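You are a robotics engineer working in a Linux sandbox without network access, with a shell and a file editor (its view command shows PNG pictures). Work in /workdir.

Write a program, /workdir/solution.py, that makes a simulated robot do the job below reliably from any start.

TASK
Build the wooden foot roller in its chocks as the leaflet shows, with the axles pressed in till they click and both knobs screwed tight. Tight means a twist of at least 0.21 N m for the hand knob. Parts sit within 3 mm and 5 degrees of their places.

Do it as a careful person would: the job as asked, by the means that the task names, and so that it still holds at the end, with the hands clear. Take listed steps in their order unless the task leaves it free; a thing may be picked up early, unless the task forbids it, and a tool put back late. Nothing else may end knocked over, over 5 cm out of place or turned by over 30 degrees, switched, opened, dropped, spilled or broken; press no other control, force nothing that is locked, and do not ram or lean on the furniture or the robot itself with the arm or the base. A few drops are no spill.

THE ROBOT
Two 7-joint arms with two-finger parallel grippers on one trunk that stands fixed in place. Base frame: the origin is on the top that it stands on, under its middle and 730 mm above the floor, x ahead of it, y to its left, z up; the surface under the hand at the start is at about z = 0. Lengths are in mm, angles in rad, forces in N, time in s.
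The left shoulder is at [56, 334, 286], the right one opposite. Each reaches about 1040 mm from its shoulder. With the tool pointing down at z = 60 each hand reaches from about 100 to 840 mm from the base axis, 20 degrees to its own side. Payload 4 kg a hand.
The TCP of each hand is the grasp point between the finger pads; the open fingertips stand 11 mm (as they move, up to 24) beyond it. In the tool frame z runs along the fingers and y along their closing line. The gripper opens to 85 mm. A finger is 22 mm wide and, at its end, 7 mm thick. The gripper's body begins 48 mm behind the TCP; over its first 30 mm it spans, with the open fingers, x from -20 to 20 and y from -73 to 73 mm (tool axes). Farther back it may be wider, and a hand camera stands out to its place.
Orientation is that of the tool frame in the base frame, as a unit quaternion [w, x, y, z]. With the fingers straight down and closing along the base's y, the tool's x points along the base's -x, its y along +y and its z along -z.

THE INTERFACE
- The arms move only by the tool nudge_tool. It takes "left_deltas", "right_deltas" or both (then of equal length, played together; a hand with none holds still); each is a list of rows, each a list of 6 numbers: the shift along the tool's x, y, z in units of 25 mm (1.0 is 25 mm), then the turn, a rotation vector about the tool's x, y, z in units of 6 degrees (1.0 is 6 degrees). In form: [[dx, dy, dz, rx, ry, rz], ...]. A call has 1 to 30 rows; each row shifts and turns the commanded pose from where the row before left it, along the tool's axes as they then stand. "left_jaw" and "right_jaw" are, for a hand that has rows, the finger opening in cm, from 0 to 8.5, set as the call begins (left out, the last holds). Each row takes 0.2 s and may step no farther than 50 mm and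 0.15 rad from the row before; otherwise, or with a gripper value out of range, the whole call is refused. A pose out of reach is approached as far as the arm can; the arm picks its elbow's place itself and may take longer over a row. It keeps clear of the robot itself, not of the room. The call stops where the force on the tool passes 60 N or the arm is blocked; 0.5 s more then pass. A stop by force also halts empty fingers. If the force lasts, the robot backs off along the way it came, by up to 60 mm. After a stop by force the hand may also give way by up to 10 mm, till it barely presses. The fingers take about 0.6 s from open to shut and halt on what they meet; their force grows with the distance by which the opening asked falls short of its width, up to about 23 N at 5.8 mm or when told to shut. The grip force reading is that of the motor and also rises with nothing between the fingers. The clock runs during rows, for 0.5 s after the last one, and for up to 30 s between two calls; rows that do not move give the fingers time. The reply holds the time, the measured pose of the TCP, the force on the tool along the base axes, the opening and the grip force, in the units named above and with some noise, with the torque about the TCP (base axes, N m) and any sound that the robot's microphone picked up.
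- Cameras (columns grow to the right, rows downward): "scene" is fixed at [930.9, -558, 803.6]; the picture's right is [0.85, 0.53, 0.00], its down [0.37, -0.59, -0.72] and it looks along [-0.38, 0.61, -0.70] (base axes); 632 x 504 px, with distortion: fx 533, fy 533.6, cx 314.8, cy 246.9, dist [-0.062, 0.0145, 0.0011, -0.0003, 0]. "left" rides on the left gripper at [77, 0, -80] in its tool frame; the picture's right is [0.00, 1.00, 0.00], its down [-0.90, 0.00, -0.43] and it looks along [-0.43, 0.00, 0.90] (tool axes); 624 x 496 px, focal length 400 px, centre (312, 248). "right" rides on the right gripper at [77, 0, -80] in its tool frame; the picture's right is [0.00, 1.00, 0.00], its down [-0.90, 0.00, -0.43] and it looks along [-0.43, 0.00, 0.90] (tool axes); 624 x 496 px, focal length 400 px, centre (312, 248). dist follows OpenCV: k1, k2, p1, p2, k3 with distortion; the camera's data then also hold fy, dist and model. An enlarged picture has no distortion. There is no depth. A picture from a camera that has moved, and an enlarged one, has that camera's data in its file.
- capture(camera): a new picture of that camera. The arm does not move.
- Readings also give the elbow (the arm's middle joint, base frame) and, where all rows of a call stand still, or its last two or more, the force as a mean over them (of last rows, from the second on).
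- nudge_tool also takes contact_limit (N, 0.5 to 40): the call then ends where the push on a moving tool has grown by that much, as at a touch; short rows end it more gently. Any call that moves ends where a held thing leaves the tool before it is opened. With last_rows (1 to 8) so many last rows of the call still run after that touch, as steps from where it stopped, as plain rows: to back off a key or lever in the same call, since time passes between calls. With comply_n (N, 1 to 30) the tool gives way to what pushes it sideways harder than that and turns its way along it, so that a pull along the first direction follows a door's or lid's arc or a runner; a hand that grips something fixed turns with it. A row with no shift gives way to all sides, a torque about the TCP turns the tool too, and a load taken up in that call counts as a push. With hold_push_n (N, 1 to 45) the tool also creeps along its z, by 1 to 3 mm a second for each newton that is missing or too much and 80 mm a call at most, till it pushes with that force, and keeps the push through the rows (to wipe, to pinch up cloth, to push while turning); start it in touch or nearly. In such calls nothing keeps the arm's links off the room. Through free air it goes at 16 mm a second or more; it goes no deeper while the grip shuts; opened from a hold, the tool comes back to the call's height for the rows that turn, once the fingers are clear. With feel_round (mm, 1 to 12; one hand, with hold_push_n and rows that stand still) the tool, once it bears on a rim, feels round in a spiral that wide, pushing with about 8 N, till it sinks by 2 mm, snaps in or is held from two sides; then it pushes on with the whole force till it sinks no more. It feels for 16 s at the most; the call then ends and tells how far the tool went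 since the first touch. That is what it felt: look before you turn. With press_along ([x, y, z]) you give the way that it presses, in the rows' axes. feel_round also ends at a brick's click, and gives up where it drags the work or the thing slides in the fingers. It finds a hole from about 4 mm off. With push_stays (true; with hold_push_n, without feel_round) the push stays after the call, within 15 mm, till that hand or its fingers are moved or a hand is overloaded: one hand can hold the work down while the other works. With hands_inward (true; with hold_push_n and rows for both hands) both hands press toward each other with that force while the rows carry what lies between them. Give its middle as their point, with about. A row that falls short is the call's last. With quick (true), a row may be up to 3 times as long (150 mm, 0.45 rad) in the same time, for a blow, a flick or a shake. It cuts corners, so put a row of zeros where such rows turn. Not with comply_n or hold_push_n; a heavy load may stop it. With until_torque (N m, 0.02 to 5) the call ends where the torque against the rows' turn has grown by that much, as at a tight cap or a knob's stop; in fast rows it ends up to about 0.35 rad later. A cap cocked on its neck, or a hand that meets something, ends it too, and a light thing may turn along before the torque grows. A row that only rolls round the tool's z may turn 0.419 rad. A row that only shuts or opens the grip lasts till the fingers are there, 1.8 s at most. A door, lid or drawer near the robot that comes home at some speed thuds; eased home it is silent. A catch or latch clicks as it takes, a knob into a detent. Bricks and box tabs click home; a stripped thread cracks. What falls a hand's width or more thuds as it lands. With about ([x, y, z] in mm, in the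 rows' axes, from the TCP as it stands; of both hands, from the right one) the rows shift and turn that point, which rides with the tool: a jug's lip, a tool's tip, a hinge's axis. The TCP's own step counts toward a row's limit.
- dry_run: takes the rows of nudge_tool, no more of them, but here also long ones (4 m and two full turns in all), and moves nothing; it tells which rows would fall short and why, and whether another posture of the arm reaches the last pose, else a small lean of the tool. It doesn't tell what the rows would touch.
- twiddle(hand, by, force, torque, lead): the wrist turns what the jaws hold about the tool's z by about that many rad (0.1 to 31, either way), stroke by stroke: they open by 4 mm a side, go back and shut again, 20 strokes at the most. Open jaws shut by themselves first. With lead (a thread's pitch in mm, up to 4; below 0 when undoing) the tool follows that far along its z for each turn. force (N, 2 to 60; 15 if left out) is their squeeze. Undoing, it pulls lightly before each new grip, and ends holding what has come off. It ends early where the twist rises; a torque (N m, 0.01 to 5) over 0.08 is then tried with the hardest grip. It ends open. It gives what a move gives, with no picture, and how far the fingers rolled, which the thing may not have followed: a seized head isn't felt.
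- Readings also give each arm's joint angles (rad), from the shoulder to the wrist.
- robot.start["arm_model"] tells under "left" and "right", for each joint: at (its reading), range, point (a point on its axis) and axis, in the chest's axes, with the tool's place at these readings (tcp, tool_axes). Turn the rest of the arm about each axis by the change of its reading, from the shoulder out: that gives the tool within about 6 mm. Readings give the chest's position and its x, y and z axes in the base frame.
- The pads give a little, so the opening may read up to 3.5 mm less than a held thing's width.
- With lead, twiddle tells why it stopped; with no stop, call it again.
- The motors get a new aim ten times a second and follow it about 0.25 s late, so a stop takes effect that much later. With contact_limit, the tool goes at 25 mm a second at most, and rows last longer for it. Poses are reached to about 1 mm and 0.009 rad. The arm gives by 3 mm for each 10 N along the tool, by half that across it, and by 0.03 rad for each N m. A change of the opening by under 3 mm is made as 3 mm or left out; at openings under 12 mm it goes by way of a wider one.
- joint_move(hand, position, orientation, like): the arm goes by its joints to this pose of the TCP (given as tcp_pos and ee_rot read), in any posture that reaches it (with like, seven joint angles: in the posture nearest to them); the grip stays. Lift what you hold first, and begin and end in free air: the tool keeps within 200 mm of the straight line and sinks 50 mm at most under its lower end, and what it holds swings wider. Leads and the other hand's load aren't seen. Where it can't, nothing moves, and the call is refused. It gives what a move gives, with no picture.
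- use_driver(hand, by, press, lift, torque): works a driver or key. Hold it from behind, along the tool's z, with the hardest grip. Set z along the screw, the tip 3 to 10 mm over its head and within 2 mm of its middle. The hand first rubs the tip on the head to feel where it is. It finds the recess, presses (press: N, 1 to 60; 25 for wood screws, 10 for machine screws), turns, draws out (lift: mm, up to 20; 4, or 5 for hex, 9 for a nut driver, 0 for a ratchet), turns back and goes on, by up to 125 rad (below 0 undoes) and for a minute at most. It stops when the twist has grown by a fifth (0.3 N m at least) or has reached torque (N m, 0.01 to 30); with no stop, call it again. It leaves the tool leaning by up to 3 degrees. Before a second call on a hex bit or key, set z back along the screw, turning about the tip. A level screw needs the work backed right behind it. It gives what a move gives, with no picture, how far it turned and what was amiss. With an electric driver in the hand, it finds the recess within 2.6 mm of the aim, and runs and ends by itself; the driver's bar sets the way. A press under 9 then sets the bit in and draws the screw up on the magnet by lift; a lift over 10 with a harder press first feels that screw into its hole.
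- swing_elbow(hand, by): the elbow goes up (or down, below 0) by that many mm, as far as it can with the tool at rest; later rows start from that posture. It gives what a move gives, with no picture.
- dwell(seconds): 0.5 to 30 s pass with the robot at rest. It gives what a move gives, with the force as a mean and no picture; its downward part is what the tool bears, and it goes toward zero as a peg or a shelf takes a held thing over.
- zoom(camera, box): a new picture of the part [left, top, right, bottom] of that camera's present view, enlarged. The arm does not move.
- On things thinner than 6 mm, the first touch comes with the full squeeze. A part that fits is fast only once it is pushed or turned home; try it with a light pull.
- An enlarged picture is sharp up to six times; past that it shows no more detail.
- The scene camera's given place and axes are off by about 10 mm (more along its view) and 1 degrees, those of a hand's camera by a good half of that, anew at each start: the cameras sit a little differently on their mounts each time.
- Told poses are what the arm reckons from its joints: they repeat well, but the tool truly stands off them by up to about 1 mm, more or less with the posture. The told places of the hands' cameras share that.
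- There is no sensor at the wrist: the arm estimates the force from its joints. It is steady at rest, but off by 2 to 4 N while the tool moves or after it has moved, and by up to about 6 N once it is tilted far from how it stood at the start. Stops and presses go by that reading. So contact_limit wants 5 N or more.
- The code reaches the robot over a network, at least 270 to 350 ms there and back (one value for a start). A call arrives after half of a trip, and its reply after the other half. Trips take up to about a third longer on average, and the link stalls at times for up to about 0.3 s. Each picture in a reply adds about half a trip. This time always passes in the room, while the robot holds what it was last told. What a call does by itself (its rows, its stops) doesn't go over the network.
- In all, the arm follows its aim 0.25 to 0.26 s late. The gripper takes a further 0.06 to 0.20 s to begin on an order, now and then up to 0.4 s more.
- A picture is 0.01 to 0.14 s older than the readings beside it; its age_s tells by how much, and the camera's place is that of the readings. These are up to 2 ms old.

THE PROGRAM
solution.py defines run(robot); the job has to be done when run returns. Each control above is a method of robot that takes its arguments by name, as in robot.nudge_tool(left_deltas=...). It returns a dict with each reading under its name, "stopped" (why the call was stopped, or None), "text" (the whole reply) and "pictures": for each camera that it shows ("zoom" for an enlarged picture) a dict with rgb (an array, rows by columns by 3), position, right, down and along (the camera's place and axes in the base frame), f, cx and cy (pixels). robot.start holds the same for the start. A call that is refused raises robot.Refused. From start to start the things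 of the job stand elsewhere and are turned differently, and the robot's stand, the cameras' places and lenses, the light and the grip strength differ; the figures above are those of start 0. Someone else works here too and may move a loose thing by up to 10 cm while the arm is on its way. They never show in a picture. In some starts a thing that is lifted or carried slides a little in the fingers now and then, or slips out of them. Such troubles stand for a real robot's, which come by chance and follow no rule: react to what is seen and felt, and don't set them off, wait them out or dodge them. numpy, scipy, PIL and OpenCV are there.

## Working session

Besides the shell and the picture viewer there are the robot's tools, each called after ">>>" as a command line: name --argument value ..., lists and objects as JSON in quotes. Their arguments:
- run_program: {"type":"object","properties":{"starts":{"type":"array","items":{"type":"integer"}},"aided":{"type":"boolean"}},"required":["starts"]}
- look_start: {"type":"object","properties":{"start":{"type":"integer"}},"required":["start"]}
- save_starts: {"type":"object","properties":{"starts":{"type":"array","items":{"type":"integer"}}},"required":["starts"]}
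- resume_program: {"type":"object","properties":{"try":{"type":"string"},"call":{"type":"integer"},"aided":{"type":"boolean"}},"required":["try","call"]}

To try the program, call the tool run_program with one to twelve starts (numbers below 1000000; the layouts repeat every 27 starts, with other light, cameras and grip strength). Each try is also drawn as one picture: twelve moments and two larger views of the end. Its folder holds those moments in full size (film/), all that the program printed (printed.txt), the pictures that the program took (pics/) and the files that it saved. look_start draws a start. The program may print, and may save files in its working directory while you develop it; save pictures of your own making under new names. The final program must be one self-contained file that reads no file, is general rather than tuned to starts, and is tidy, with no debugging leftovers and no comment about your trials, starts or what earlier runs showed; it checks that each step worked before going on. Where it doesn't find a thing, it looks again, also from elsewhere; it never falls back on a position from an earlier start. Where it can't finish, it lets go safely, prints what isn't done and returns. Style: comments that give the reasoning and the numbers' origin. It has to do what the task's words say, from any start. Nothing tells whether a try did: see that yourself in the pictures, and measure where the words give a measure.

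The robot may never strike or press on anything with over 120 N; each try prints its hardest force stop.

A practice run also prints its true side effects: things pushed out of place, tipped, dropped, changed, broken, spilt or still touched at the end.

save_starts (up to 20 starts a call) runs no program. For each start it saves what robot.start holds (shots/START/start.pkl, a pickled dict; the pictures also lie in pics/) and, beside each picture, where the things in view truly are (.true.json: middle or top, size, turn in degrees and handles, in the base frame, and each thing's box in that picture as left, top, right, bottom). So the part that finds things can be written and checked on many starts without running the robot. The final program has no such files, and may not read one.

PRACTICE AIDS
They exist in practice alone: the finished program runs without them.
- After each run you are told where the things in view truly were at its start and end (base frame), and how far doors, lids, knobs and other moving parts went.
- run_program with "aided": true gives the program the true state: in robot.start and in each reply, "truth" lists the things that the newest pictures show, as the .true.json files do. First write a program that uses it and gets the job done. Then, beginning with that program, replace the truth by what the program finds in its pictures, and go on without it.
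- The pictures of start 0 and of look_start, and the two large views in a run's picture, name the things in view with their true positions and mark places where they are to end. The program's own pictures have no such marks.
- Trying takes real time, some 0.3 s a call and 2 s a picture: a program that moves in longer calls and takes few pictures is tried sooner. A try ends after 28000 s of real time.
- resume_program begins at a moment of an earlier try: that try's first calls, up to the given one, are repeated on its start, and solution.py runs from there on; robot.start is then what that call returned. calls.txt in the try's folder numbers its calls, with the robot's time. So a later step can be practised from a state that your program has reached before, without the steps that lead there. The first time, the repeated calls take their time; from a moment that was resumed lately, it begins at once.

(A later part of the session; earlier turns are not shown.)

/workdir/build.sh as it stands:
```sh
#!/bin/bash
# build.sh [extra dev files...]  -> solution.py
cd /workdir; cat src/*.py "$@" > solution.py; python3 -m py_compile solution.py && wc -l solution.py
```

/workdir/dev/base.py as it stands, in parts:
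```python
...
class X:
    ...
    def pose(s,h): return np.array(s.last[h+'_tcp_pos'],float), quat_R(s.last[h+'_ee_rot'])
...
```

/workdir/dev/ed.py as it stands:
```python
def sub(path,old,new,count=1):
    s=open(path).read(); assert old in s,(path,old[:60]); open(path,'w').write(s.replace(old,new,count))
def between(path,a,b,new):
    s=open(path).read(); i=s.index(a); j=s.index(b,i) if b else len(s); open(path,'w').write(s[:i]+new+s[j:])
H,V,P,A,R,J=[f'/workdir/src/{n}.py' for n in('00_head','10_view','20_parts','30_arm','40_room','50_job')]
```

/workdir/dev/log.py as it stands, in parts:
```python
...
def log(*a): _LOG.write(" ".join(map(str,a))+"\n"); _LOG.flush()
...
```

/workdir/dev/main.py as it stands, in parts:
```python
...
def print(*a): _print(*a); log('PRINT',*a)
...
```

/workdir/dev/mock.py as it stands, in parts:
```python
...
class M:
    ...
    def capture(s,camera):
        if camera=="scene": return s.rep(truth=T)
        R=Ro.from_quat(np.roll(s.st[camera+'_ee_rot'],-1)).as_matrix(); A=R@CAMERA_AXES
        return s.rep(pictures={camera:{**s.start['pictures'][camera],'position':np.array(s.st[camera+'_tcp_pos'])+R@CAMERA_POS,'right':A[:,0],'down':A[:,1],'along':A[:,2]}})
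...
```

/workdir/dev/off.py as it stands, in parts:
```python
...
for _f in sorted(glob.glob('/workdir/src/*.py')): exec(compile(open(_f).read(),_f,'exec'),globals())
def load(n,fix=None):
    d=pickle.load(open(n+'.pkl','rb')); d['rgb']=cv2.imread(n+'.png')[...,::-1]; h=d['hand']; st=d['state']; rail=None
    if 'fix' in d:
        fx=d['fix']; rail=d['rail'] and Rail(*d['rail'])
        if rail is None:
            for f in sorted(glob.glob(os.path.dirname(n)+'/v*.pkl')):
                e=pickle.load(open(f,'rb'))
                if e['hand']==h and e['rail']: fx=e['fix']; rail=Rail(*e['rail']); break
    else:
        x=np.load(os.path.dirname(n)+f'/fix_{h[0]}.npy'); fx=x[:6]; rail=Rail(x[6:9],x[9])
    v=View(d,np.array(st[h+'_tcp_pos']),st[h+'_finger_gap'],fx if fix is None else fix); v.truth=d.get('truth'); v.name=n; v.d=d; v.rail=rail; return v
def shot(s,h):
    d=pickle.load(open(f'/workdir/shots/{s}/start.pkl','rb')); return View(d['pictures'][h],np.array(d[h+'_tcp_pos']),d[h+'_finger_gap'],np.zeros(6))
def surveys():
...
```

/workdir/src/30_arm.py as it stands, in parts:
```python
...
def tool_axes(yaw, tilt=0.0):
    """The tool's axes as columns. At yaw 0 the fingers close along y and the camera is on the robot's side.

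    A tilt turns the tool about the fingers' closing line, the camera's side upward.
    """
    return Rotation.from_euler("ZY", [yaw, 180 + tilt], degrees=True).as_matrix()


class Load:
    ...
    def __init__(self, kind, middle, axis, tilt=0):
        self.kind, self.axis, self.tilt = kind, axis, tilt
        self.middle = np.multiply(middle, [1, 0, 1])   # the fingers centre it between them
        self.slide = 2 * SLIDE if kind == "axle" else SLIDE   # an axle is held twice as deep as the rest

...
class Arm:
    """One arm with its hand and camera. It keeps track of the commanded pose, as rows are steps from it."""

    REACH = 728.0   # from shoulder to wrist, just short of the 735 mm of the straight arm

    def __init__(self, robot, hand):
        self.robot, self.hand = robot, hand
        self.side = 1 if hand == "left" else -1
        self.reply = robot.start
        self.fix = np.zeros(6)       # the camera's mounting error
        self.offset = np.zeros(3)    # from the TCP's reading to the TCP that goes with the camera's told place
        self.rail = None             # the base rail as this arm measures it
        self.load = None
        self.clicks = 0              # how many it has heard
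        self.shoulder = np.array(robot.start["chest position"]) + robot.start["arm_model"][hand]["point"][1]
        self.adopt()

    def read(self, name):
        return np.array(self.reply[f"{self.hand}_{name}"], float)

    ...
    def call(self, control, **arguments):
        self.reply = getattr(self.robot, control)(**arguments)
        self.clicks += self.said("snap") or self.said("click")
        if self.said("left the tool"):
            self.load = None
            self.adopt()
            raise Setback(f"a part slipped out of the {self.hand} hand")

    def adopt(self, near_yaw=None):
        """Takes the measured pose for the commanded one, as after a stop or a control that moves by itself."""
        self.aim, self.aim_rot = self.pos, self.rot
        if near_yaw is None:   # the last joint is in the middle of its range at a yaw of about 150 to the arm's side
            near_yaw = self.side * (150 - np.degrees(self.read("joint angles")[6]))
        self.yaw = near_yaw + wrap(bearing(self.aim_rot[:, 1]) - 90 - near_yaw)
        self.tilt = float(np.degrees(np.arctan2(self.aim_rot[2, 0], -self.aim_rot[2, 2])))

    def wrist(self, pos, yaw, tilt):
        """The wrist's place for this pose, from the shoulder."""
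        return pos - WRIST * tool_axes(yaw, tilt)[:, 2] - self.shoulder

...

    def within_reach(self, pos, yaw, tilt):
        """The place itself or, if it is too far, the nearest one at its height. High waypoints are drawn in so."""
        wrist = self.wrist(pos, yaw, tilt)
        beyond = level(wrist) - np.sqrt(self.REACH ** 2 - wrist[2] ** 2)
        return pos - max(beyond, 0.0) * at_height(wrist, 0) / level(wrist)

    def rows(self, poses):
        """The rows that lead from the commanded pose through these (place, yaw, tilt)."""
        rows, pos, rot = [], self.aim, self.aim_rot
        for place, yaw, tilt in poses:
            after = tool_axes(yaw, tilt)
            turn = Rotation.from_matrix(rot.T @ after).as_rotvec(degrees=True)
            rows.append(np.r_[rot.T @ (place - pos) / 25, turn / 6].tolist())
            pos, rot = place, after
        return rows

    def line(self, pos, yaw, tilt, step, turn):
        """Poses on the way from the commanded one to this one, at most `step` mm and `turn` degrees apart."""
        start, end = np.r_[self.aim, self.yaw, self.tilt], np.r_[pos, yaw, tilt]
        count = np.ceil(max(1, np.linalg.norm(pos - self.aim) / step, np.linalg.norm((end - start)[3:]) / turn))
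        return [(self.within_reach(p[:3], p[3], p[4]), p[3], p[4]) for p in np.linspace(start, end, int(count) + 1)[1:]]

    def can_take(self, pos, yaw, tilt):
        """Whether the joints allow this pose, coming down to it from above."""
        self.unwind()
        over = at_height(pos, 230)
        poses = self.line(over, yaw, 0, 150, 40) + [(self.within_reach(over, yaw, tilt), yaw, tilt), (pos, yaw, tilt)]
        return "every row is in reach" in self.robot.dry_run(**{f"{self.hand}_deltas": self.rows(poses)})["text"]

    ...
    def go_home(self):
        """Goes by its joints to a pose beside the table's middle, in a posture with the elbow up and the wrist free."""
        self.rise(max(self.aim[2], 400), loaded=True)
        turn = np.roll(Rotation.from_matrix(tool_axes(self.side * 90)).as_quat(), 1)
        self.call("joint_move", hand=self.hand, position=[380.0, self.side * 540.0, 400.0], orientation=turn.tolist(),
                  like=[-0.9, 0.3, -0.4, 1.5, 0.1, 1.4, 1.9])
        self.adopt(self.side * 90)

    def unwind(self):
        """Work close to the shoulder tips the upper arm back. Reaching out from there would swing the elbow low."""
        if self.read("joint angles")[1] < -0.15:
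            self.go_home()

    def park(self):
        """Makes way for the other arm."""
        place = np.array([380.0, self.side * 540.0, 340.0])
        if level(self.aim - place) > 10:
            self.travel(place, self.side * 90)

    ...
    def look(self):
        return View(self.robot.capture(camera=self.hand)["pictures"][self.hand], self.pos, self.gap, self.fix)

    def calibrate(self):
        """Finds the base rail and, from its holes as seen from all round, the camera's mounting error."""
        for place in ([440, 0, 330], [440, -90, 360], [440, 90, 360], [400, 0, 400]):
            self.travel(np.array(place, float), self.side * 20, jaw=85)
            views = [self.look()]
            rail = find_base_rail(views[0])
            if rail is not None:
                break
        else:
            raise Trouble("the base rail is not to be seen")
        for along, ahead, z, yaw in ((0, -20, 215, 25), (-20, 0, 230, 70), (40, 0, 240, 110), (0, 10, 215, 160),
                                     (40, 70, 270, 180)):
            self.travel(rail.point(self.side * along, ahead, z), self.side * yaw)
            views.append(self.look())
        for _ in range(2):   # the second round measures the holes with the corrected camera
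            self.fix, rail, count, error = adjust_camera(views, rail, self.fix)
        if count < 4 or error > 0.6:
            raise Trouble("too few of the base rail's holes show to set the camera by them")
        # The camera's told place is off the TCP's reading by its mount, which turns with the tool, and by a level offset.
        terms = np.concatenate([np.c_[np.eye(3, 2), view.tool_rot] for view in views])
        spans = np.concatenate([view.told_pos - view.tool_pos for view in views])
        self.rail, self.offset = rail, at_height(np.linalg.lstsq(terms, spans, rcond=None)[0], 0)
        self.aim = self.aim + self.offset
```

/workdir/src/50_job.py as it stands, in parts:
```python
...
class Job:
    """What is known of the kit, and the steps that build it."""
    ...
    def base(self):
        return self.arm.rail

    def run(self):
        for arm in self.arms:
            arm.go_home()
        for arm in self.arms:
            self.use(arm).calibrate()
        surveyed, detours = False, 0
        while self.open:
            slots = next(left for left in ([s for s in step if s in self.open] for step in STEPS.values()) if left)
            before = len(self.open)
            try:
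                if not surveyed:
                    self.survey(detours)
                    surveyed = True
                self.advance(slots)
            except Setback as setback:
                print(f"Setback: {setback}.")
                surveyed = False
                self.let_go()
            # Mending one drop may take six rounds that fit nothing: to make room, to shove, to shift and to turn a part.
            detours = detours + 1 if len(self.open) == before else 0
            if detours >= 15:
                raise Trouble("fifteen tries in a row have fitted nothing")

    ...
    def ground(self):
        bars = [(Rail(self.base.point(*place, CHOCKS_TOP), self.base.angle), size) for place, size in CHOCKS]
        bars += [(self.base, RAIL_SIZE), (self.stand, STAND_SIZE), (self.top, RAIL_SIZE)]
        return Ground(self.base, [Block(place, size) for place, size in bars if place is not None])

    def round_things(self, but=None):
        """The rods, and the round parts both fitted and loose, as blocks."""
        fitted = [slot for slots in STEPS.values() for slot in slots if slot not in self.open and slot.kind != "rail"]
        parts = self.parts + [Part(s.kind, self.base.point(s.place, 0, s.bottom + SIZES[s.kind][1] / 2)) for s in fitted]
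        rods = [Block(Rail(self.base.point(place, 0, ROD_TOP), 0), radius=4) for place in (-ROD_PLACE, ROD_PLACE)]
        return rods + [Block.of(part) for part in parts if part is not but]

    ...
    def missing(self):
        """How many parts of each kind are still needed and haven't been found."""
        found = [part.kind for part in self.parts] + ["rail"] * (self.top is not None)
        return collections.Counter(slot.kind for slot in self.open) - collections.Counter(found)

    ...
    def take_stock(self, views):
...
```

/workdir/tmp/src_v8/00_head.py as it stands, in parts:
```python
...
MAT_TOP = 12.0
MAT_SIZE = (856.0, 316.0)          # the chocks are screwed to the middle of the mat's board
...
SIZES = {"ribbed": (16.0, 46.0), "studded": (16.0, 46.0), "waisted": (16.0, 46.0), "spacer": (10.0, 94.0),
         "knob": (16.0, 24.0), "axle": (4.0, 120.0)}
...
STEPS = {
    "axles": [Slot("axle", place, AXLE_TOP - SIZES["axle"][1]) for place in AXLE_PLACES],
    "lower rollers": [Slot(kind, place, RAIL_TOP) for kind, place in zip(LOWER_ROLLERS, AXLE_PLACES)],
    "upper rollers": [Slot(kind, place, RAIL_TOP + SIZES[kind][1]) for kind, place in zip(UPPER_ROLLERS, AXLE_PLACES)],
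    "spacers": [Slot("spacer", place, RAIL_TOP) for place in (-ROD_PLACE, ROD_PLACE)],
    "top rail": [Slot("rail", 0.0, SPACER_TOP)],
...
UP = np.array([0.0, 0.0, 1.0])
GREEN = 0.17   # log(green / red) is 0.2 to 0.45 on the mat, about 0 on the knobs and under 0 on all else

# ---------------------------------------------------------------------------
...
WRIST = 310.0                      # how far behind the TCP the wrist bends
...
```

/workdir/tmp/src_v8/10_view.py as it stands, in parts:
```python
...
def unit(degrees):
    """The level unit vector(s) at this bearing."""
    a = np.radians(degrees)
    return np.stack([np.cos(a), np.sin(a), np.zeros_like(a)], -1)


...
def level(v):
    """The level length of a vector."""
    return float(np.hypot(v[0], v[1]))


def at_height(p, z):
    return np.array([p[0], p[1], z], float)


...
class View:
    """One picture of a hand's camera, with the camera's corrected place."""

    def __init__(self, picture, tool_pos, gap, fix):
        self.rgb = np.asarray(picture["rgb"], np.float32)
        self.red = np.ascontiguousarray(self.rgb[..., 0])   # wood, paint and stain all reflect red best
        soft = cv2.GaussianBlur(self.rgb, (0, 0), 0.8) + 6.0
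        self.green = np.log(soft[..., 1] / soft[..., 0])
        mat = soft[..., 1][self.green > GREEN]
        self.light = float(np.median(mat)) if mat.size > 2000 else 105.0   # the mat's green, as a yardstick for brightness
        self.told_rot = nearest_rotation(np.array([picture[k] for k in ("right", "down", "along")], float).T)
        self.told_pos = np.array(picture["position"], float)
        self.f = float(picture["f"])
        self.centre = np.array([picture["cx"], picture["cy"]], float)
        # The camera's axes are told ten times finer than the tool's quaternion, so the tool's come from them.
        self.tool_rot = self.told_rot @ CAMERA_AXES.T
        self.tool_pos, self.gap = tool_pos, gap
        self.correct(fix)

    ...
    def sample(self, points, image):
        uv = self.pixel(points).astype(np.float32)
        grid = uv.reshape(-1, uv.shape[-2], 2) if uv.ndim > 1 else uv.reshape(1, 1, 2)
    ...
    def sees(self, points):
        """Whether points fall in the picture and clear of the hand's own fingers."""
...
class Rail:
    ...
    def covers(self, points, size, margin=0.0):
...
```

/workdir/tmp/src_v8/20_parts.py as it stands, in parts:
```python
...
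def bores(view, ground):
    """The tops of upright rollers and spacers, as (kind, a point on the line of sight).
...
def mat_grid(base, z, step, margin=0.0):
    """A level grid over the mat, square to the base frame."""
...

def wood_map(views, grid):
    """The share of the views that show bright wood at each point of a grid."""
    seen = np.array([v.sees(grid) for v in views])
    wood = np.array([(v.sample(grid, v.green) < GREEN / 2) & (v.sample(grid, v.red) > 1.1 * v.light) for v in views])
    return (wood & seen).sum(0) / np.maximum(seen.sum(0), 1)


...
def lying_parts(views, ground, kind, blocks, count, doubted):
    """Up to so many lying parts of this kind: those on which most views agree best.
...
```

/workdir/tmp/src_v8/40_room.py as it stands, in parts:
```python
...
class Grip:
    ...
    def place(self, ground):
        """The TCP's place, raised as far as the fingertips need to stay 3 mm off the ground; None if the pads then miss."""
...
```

```bash
cd /workdir && cp tmp/src_v8/30_arm.py src/30_arm.py && cat > tmp/p.py <<'E'
from ed import *
sub(A,'''    REACH = 728.0   # from shoulder to wrist, just short of the 735 mm of the straight arm
''','''    UPPER_ARM, FOREARM = 420.0, 315.0
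''')
between(A,'    def wrist(self','    def rows(self','''    def within_reach(self, pos, yaw, tilt):
        """The place itself or else the nearest one at its height that suits the arm. High waypoints are shifted so.

        The elbow must stay a little bent, and the upper arm 30 mm short of upright: once it has tipped back, the arm
        swings its elbow low and inward to reach out again.
        """
        wrist = pos - WRIST * tool_axes(yaw, tilt)[:, 2] - self.shoulder
        near = np.sqrt(max((self.FOREARM + 30) ** 2 - (wrist[2] - self.UPPER_ARM) ** 2, 300 ** 2 - wrist[2] ** 2))
        far = np.sqrt((self.UPPER_ARM + self.FOREARM - 7) ** 2 - wrist[2] ** 2)
        return pos + (np.clip(level(wrist), near, far) / level(wrist) - 1) * at_height(wrist, 0)

    def reaches(self, pos, yaw=0.0, tilt=0.0):
        return level(self.within_reach(pos, yaw, tilt) - pos) < 0.01

''')
E
python3 - <<'E'
import pickle,numpy as np
R=[]
for s in range(40):
    d=pickle.load(open(f'/workdir/shots/{s}/start.pkl','rb'))
    for h in('left','right'):
        sh=np.array(d['chest position'])+d['arm_model'][h]['point'][1]; P=np.array(d['arm_model'][h]['point'])
        w=np.array(d[h+'_tcp_pos'])+[0,0,310]-sh
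        R.append((np.linalg.norm(w-[0,0,420]),d[h+'_joint angles'][1],np.linalg.norm(P[3]-P[1]),np.linalg.norm(P[5]-P[3]),*sh))
R=np.array(R); print(R.min(0).round(2),R.max(0).round(2))
E
grep -n 'reaches\|within_reach\|\.wrist(' src/*.py | cut -c1-200
```

```text
[ 345.     -0.66  420.72  314.32   55.6  -335.6   285.5 ] [504.75   0.92 420.96 314.53  64.2  335.6  286.  ]
src/20_parts.py:27:        """How far it reaches from its middle in this direction."""
src/30_arm.py:41:        """How far it reaches under the TCP."""
src/30_arm.py:100:    def reaches(self, pos, yaw=0.0, tilt=0.0):
src/30_arm.py:101:        return 300 < np.linalg.norm(self.wrist(pos, yaw, tilt)) < self.REACH - 3
src/30_arm.py:103:    def within_reach(self, pos, yaw, tilt):
src/30_arm.py:105:        wrist = self.wrist(pos, yaw, tilt)
src/30_arm.py:123:        return [(self.within_reach(p[:3], p[3], p[4]), p[3], p[4]) for p in np.linspace(start, end, int(count) + 1)[1:]]
src/30_arm.py:128:        poses = self.line(over, yaw, 0, 150, 40) + [(self.within_reach(over, yaw, tilt), yaw, tilt), (pos, yaw, tilt)]
src/50_job.py:142:        return [arm for arm in self.arms if arm.reaches(arm.rail.point(slot.place, 0, z))]
src/50_job.py:149:            if pos is not None and arm.reaches(pos + 50 * UP, grip.yaw, grip.tilt):
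src/50_job.py:249:                if room[i] > 35 and all(any(arm.reaches(at_height(spots[i], 200)) for arm in arms) for arms in (takers, [self.arm]))]
src/50_job.py:262:                if np.isfinite(cost) and arm.reaches(pos + 150 * UP, yaw, load.tilt):
src/50_job.py:334:                if all(arm.reaches(p + 50 * UP, yaw, tilt) and np.isfinite(crowding(self.base, blocks, p, yaw, tilt, 0)) for p in lane):
```

```bash
cd /workdir && cp tmp/src_v8/30_arm.py src/30_arm.py && cat > tmp/p.py <<'E'
from ed import *
sub(A,'''    REACH = 728.0   # from shoulder to wrist, just short of the 735 mm of the straight arm
''','''    UPPER_ARM, FOREARM = 420.0, 315.0
''')
between(A,'    def reaches(self','    def rows(self','''    def bounds(self, wrist):
        """How near to the shoulder and how far from it the wrist may be at its height, measured level.

        The elbow must stay a little bent, and the upper arm 30 mm short of upright: once it has tipped back, the arm
        swings its elbow low and inward to reach out again.
        """
        return (np.sqrt(max((self.FOREARM + 30) ** 2 - (wrist[2] - self.UPPER_ARM) ** 2, 0)),
                np.sqrt((self.UPPER_ARM + self.FOREARM - 7) ** 2 - wrist[2] ** 2))

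    def reaches(self, pos, yaw=0.0, tilt=0.0):
        wrist = self.wrist(pos, yaw, tilt)
        near, far = self.bounds(wrist)
        return near < level(wrist) < far - 3 and np.linalg.norm(wrist) > 300   # the elbow folds no tighter

    def within_reach(self, pos, yaw, tilt):
        """The place itself or else the nearest one at its height that suits the arm. High waypoints are shifted so."""
        wrist = self.wrist(pos, yaw, tilt)
        return pos + (np.clip(level(wrist), *self.bounds(wrist)) / level(wrist) - 1) * at_height(wrist, 0)

''')
between(A,'    def line(self','    def can_take(self','''    def line(self, pos, yaw, tilt, step, turn):
        """Poses on the way from the commanded one to this one, about `step` mm and at most `turn` degrees apart."""
        start, end = np.r_[self.aim, self.yaw, self.tilt], np.r_[pos, yaw, tilt]
        least = int(np.ceil(max(1, np.linalg.norm(pos - self.aim) / step, np.linalg.norm((end - start)[3:]) / turn)))
        for count in range(least, 4 * least + 4):   # bending round what is out of reach lengthens the steps
            poses = [(self.within_reach(p[:3], p[3], p[4]), p[3], p[4]) for p in np.linspace(start, end, count + 1)[1:]]
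            if np.linalg.norm(np.diff([self.aim] + [pose[0] for pose in poses], axis=0), axis=1).max() < step + 9:
                break
        return poses

''')
between(A,'''        self.call("joint_move"''','    def park(self','''        try:
            self.call("joint_move", hand=self.hand, position=[380.0, self.side * 540.0, 400.0],
                      orientation=turn.tolist(), like=[-0.9, 0.3, -0.4, 1.5, 0.1, 1.4, 1.9])
            self.adopt(self.side * 90)
        except self.robot.Refused:   # the joints found no way from here, so rows take it there as it is
            self.park()

''')
sub(A,'''        self.offset = np.zeros(3) ''','''        self.gains = np.ones(3)      # what takes the colour cast out of its pictures
        self.offset = np.zeros(3) ''')
sub(A,'''        return View(self.robot.capture(camera=self.hand)["pictures"][self.hand], self.pos, self.gap, self.fix)
''','''        picture = self.robot.capture(camera=self.hand)["pictures"][self.hand]
        return View(picture, self.pos, self.gap, self.fix, self.gains)
''')
sub(A,'''"""Finds the base rail and, from its holes as seen from all round, the camera's mounting error."""''',
'''"""Finds the base rail; then the camera's mounting error from its holes, and the colour cast from the mat."""''')
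sub(A,'''        self.aim = self.aim + self.offset''','''        self.aim = self.aim + self.offset
        self.gains = white_balance(views, rail)''')
sub(V,'''    def __init__(self, picture, tool_pos, gap, fix):
        self.rgb = np.asarray(picture["rgb"], np.float32)
''','''    def __init__(self, picture, tool_pos, gap, fix, gains):
        self.rgb = (picture["rgb"] * gains).astype(np.float32)
''')
sub(V,'''"""One picture of a hand's camera, with the camera's corrected place."""''','''"""One picture of a hand's camera, with corrected colours and the camera's corrected place."""''')
sub(P,'''def wood_map(''','''def white_balance(views, base):
    """The gains for red, green and blue that give the mat its own hue. Casts of up to a tenth would mislead the tests."""
    spots = mat_grid(base, MAT_TOP, 8.0)
    colours = np.concatenate([view.sample(spots, view.rgb)[view.sees(spots) & base.covers(spots, MAT_SIZE, -10)]
                              for view in views])
    mat = np.median(colours[colours[:, 1] > 1.1 * colours[:, 0]], 0)
    return MAT_HUE * mat[1] / mat


def wood_map(''')
sub(H,'''GREEN = 0.17   # log(green / red) is 0.2 to 0.45 on the mat, about 0 on the knobs and under 0 on all else
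''','''MAT_HUE = np.array([0.707, 1.0, 0.819])   # red, green and blue of the mat in a light in which the knobs look grey
GREEN = 0.17   # log(green / red) is about 0.33 on the mat, 0 on the knobs and under 0 on all else
''')
sub(J,'''                except Setback as setback:
                    print(f"Setback: {setback}.")

''','''                except (Setback, self.robot.Refused) as setback:
                    print(f"Setback: {setback}.")

''')
s=open('/workdir/dev/off.py').read()
s=s.replace("fx if fix is None else fix); v.truth","fx if fix is None else fix,gains(n,h) if G else np.ones(3)); v.truth").replace("def load(n,fix=None):","""_G={}
def gains(n,h):
    k=(os.path.dirname(n),h)
    if k not in _G:
        vs=[]
        for f in sorted(glob.glob(k[0]+'/v*.pkl'))[:16]:
            e=pickle.load(open(f,'rb'))
            if e['hand']==h and e.get('tag')=='calibrate': vs.append(load(f[:-4],G=False))
        _G[k]=white_balance(vs,vs[-1].rail) if vs and vs[-1].rail else np.ones(3)
    return _G[k]
def load(n,fix=None,G=True):""").replace("np.zeros(6))","np.zeros(6),np.ones(3))")
open('/workdir/dev/off.py','w').write(s)
E
PYTHONPATH=dev python3 tmp/p.py; grep -n 'View(' src/*.py dev/*.py | cut -c1-150; cat > tmp/wb.py <<'E'
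import sys; sys.path.insert(0,'dev')
from off import *
rows=pickle.load(open('tmp/cast.pkl','rb')); out=[]
for r in rows:
    g=gains(r[-1]+'/v001',r[1]); G=r[4]; c=np.array([(G+6)/np.exp(r[2])-6,G,(G+6)*np.exp(r[3])-6])*g
    k=np.array([(r[8]+6)/np.exp(r[6])-6,r[8],(r[8]+6)*np.exp(r[7])-6])*g
    out.append((*g[[0,2]],np.log((c[1]+6)/(c[0]+6)),np.log((c[2]+6)/(c[1]+6)),np.log((k[1]+6)/(k[0]+6)),np.log((k[2]+6)/(k[1]+6))))
out=np.array(out); print(np.nanmean(out,0).round(3),np.nanstd(out,0).round(3),np.nanmin(out,0).round(3),np.nanmax(out,0).round(3),sep='\n')
E
time python3 tmp/wb.py
```

```text
src/30_arm.py:247:        return View(picture, self.pos, self.gap, self.fix, self.gains)
dev/off.py:24:    v=View(d,np.array(st[h+'_tcp_pos']),st[h+'_finger_gap'],fx if fix is None else fix,gains(n,h) if G else np.ones(3)); v.truth=d.get('
dev/off.py:26:    d=pickle.load(open(f'/workdir/shots/{s}/start.pkl','rb')); return View(d['pictures'][h],np.array(d[h+'_tcp_pos']),d[h+'_finger_gap']
[ 0.999  1.004  0.326 -0.186 -0.005  0.002]
[0.04  0.046 0.008 0.004 0.01  0.007]
[ 0.906  0.9    0.302 -0.206 -0.026 -0.016]
[ 1.104  1.142  0.349 -0.174  0.013  0.014]
real	0m16.076s
user	0m11.863s
sys	0m1.946s
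```

```bash
cd /workdir && cat > tmp/reg.py <<'E'
import sys; sys.path.insert(0,'dev')
from off import *
import re,types
part=int(sys.argv[1]); gain=float(sys.argv[2]) if len(sys.argv)>2 else 1; seen=set()
D=[]
for d in sorted(glob.glob('runs/0[2-3]*_start*'),reverse=True):
    st=d.split('start')[1]
    if st in seen or not os.path.exists(d+'/v030.pkl') or not os.path.exists(d+'/log.txt'): continue
    log=open(d+'/log.txt').read(); m=re.search(r"## survey (\[.*?\]) stand",log)
    if m and 'PIC v001 calibrate' in log: seen.add(st); D.append((d,log,m))
for d,log,m in D[part::2]:
    old=[(k,np.array(eval(p)),bool(a)) for k,p,a in re.findall(r"'(\w+)(\[[^\]]*\])(\[[^\]]*\])?'",m.group(1))]
    pics=re.findall(r'PIC (v\d+) survey',log[:m.start()]); vs=[load(d+'/'+p) for p in pics]
    if gain!=1:
        vs=[View({**v.d,'rgb':np.clip(v.d['rgb']*gain,0,255)},v.tool_pos,v.gap,v.d['fix'],gains(v.name,v.d['hand'])) for v in vs]
    j=Job.__new__(Job); j.arm=types.SimpleNamespace(rail=load(d+'/'+pics[-1]).rail); j.open=[s for S in STEPS.values() for s in S]; j.parts=[]; j.stand=j.top=None; j.emptied=set(); j.failed=[]
    j.take_stock(vs[:10])
    if j.missing():
        j.take_stock(vs)
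        for kind,count in j.missing().items():
            if kind in SIZES: j.parts+=lying_parts(vs,j.ground(),kind,j.round_things(),count,[])
    same=lambda p,o:p.kind==o[0] and level(p.middle-o[1])<6 and p.lying==o[2]
    print(d[5:],len(vs),len(j.parts),dict(j.missing()),'new',[(p.kind,p.middle.round().tolist(),p.lying) for p in j.parts if not any(same(p,o) for o in old)],'lost',[(o[0],o[1].round().tolist(),o[2]) for o in old if not any(same(p,o) for p in j.parts)],flush=True)
E
(OMP_NUM_THREADS=1 python3 tmp/reg.py 0 > tmp/reg0.txt 2>&1 &  OMP_NUM_THREADS=1 python3 tmp/reg.py 1 > tmp/reg1.txt 2>&1; wait); cat tmp/reg0.txt tmp/reg1.txt | grep -v 'new \[\] lost \[\]' ; cat tmp/reg0.txt tmp/reg1.txt | wc -l
```

```text
033_start141 30 19 {} new [('knob', [445.0, 286.0, 24.0], np.False_), ('knob', [555.0, 233.0, 24.0], np.False_), ('ribbed', [332.0, -277.0, 16.0], np.True_)] lost [('ribbed', [332.0, -270.0, 16.0], True), ('knob', [555.0, 222.0, 28.0], True)]
025_start80 10 19 {} new [('ribbed', [517.0, 185.0, 28.0], np.True_), ('ribbed', [314.0, -465.0, 16.0], np.True_)] lost [('ribbed', [518.0, 189.0, 35.0], False), ('ribbed', [384.0, -283.0, 35.0], False)]
024_start70 10 19 {} new [('ribbed', [656.0, -10.0, 28.0], np.True_)] lost [('ribbed', [655.0, -13.0, 35.0], False)]
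029_start88 30 19 {} new [('ribbed', [328.0, -345.0, 16.0], np.True_)] lost [('ribbed', [372.0, -97.0, 28.0], True)]
029_start86 30 19 {} new [('ribbed', [290.0, -392.0, 16.0], np.True_)] lost [('ribbed', [285.0, -395.0, 16.0], True)]
029_start81 30 19 {} new [('ribbed', [728.0, 7.0, 16.0], np.True_)] lost [('ribbed', [734.0, 6.0, 16.0], True)]
39
```

```bash
cd /workdir && cat > tmp/b.py <<'E'
import sys; sys.path.insert(0,'dev')
from off import *
import re
for d,P in (('runs/025_start80',[(518,189),(384,-283)]),('runs/024_start70',[(655,-13)])):
    log=open(d+'/log.txt').read()
    for p in re.findall(r'PIC (v\d+) survey',log)[:10]:
        v=load(d+'/'+p); r=load(d+'/'+p,G=False)
        for q in P:
            q=np.r_[q,58.]
            if v.sees(q+12*unit(np.arange(0,360,45))).all():
                print(d,p,q[:2],[np.median(x.sample(q+7.8*unit(np.arange(0,360,15)),x.rgb),0).round() for x in(r,v)],round(v.light),[[k for k,b in bores(x,None) if level(b-q)<5] for x in (r,v)])
E
python3 tmp/b.py
```

```text
runs/025_start80 v015 [ 384. -283.] [array([255., 247., 208.], dtype=float32), array([235., 247., 214.], dtype=float32)] 125 [['ribbed'], []]
runs/025_start80 v016 [ 384. -283.] [array([255., 253., 217.], dtype=float32), array([235., 253., 223.], dtype=float32)] 129 [['ribbed'], []]
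runs/025_start80 v019 [518. 189.] [array([255., 244., 196.], dtype=float32), array([238., 244., 200.], dtype=float32)] 146 [['ribbed'], ['ribbed']]
runs/025_start80 v020 [518. 189.] [array([255., 255., 226.], dtype=float32), array([239., 255., 231.], dtype=float32)] 144 [['ribbed'], []]
runs/025_start80 v021 [518. 189.] [array([255., 249., 214.], dtype=float32), array([239., 249., 219.], dtype=float32)] 137 [['ribbed'], ['ribbed']]
runs/025_start80 v022 [518. 189.] [array([255., 253., 207.], dtype=float32), array([239., 253., 211.], dtype=float32)] 142 [['ribbed'], []]
runs/024_start70 v018 [655. -13.] [array([230., 214., 172.], dtype=float32), array([220., 214., 182.], dtype=float32)] 104 [['ribbed'], ['ribbed']]
runs/024_start70 v022 [655. -13.] [array([254., 248., 194.], dtype=float32), array([234., 248., 208.], dtype=float32)] 120 [['ribbed'], []]
runs/024_start70 v023 [655. -13.] [array([235., 208., 163.], dtype=float32), array([216., 208., 174.], dtype=float32)] 100 [['ribbed'], ['ribbed']]
```

```bash
cd /workdir && cat > tmp/p.py <<'E'
from ed import *
sub(V,'''        self.rgb = (picture["rgb"] * gains).astype(np.float32)
''','''        raw = np.asarray(picture["rgb"], float)
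        self.rgb = (raw * gains ** (1 - (raw / 255) ** 6)).astype(np.float32)   # what is washed out stays so
''')
E
PYTHONPATH=dev python3 tmp/p.py; for g in 1 1.2 0.75; do (OMP_NUM_THREADS=1 python3 tmp/reg.py 0 $g > tmp/reg0.txt 2>&1 &  OMP_NUM_THREADS=1 python3 tmp/reg.py 1 $g > tmp/reg1.txt 2>&1; wait); echo gain $g; cat tmp/reg0.txt tmp/reg1.txt | grep -v 'new \[\] lost \[\]' | sed 's/np\.//g' | cut -c1-330; done
```

```text
gain 1
033_start141 30 19 {} new [('knob', [445.0, 286.0, 24.0], False_), ('knob', [555.0, 233.0, 24.0], False_), ('ribbed', [332.0, -277.0, 16.0], True_)] lost [('ribbed', [332.0, -270.0, 16.0], True), ('knob', [555.0, 222.0, 28.0], True)]
029_start88 30 19 {} new [('ribbed', [328.0, -345.0, 16.0], True_)] lost [('ribbed', [372.0, -97.0, 28.0], True)]
029_start86 30 19 {} new [('ribbed', [290.0, -392.0, 16.0], True_)] lost [('ribbed', [285.0, -395.0, 16.0], True)]
029_start81 30 19 {} new [('ribbed', [728.0, 7.0, 16.0], True_)] lost [('ribbed', [734.0, 6.0, 16.0], True)]
gain 1.2
033_start141 30 19 {} new [('knob', [445.0, 286.0, 24.0], False_), ('knob', [555.0, 233.0, 24.0], False_)] lost [('knob', [555.0, 222.0, 28.0], True)]
029_start88 30 19 {} new [('ribbed', [329.0, -345.0, 16.0], True_)] lost [('ribbed', [372.0, -97.0, 28.0], True)]
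029_start86 30 19 {} new [('ribbed', [290.0, -392.0, 16.0], True_)] lost [('ribbed', [285.0, -395.0, 16.0], True)]
029_start81 30 19 {} new [('ribbed', [728.0, 7.0, 16.0], True_)] lost [('ribbed', [734.0, 6.0, 16.0], True)]
Still running in the background as job /tmp/bash_jobs.1000/87cf07ac56f4 (pid 10040).
```

```bash
cd /workdir && sed -n '/gain 0.75/,$p' /tmp/bash_jobs.1000/87cf07ac56f4/stdout; ./build.sh dev/log.py dev/main.py; (python3 dev/mock.py 5 1 0.02 0.004 | tail -7) & (python3 dev/mock.py 19 2 0.02 0.01 | tail -7); wait
```

```text
gain 0.75
033_start141 30 19 {} new [('knob', [445.0, 286.0, 24.0], False_), ('knob', [555.0, 233.0, 24.0], False_), ('ribbed', [332.0, -277.0, 16.0], True_)] lost [('ribbed', [332.0, -270.0, 16.0], True), ('knob', [555.0, 222.0, 28.0], True)]
025_start80 10 19 {} new [('ribbed', [314.0, -465.0, 16.0], True_)] lost [('ribbed', [384.0, -283.0, 35.0], False)]
029_start88 30 19 {} new [('ribbed', [328.0, -345.0, 16.0], True_)] lost [('ribbed', [372.0, -97.0, 28.0], True)]
029_start86 30 19 {} new [('ribbed', [290.0, -392.0, 16.0], True_)] lost [('ribbed', [285.0, -395.0, 16.0], True)]
029_start81 30 19 {} new [('ribbed', [728.0, 7.0, 16.0], True_)] lost [('ribbed', [734.0, 6.0, 16.0], True)]
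1855 solution.py
  take right ribbed yaw -187 tilt -30 turn 90 along 0.0  cost 51
  put ribbed [-328.   17.] 25 [0. 0. 1.]
The foot roller is built.
450 calls /tmp/tmp2z4su027
  put axle [372.  -8.] 6 [0. 1. 0.]
  take left axle yaw 90 tilt 0 turn 0 along -40  cost 32
  handed [[0.0, -0.0, 15.0], [0.0, 0.0, -1.0]]
  take right waisted yaw -186 tilt -30 turn 90 along 0.0  cost 57
  put waisted [-353.   17.] 25 [0. 0. 1.]
The foot roller is built.
745 calls /tmp/tmpb2n29gm3
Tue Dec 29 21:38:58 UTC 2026
```

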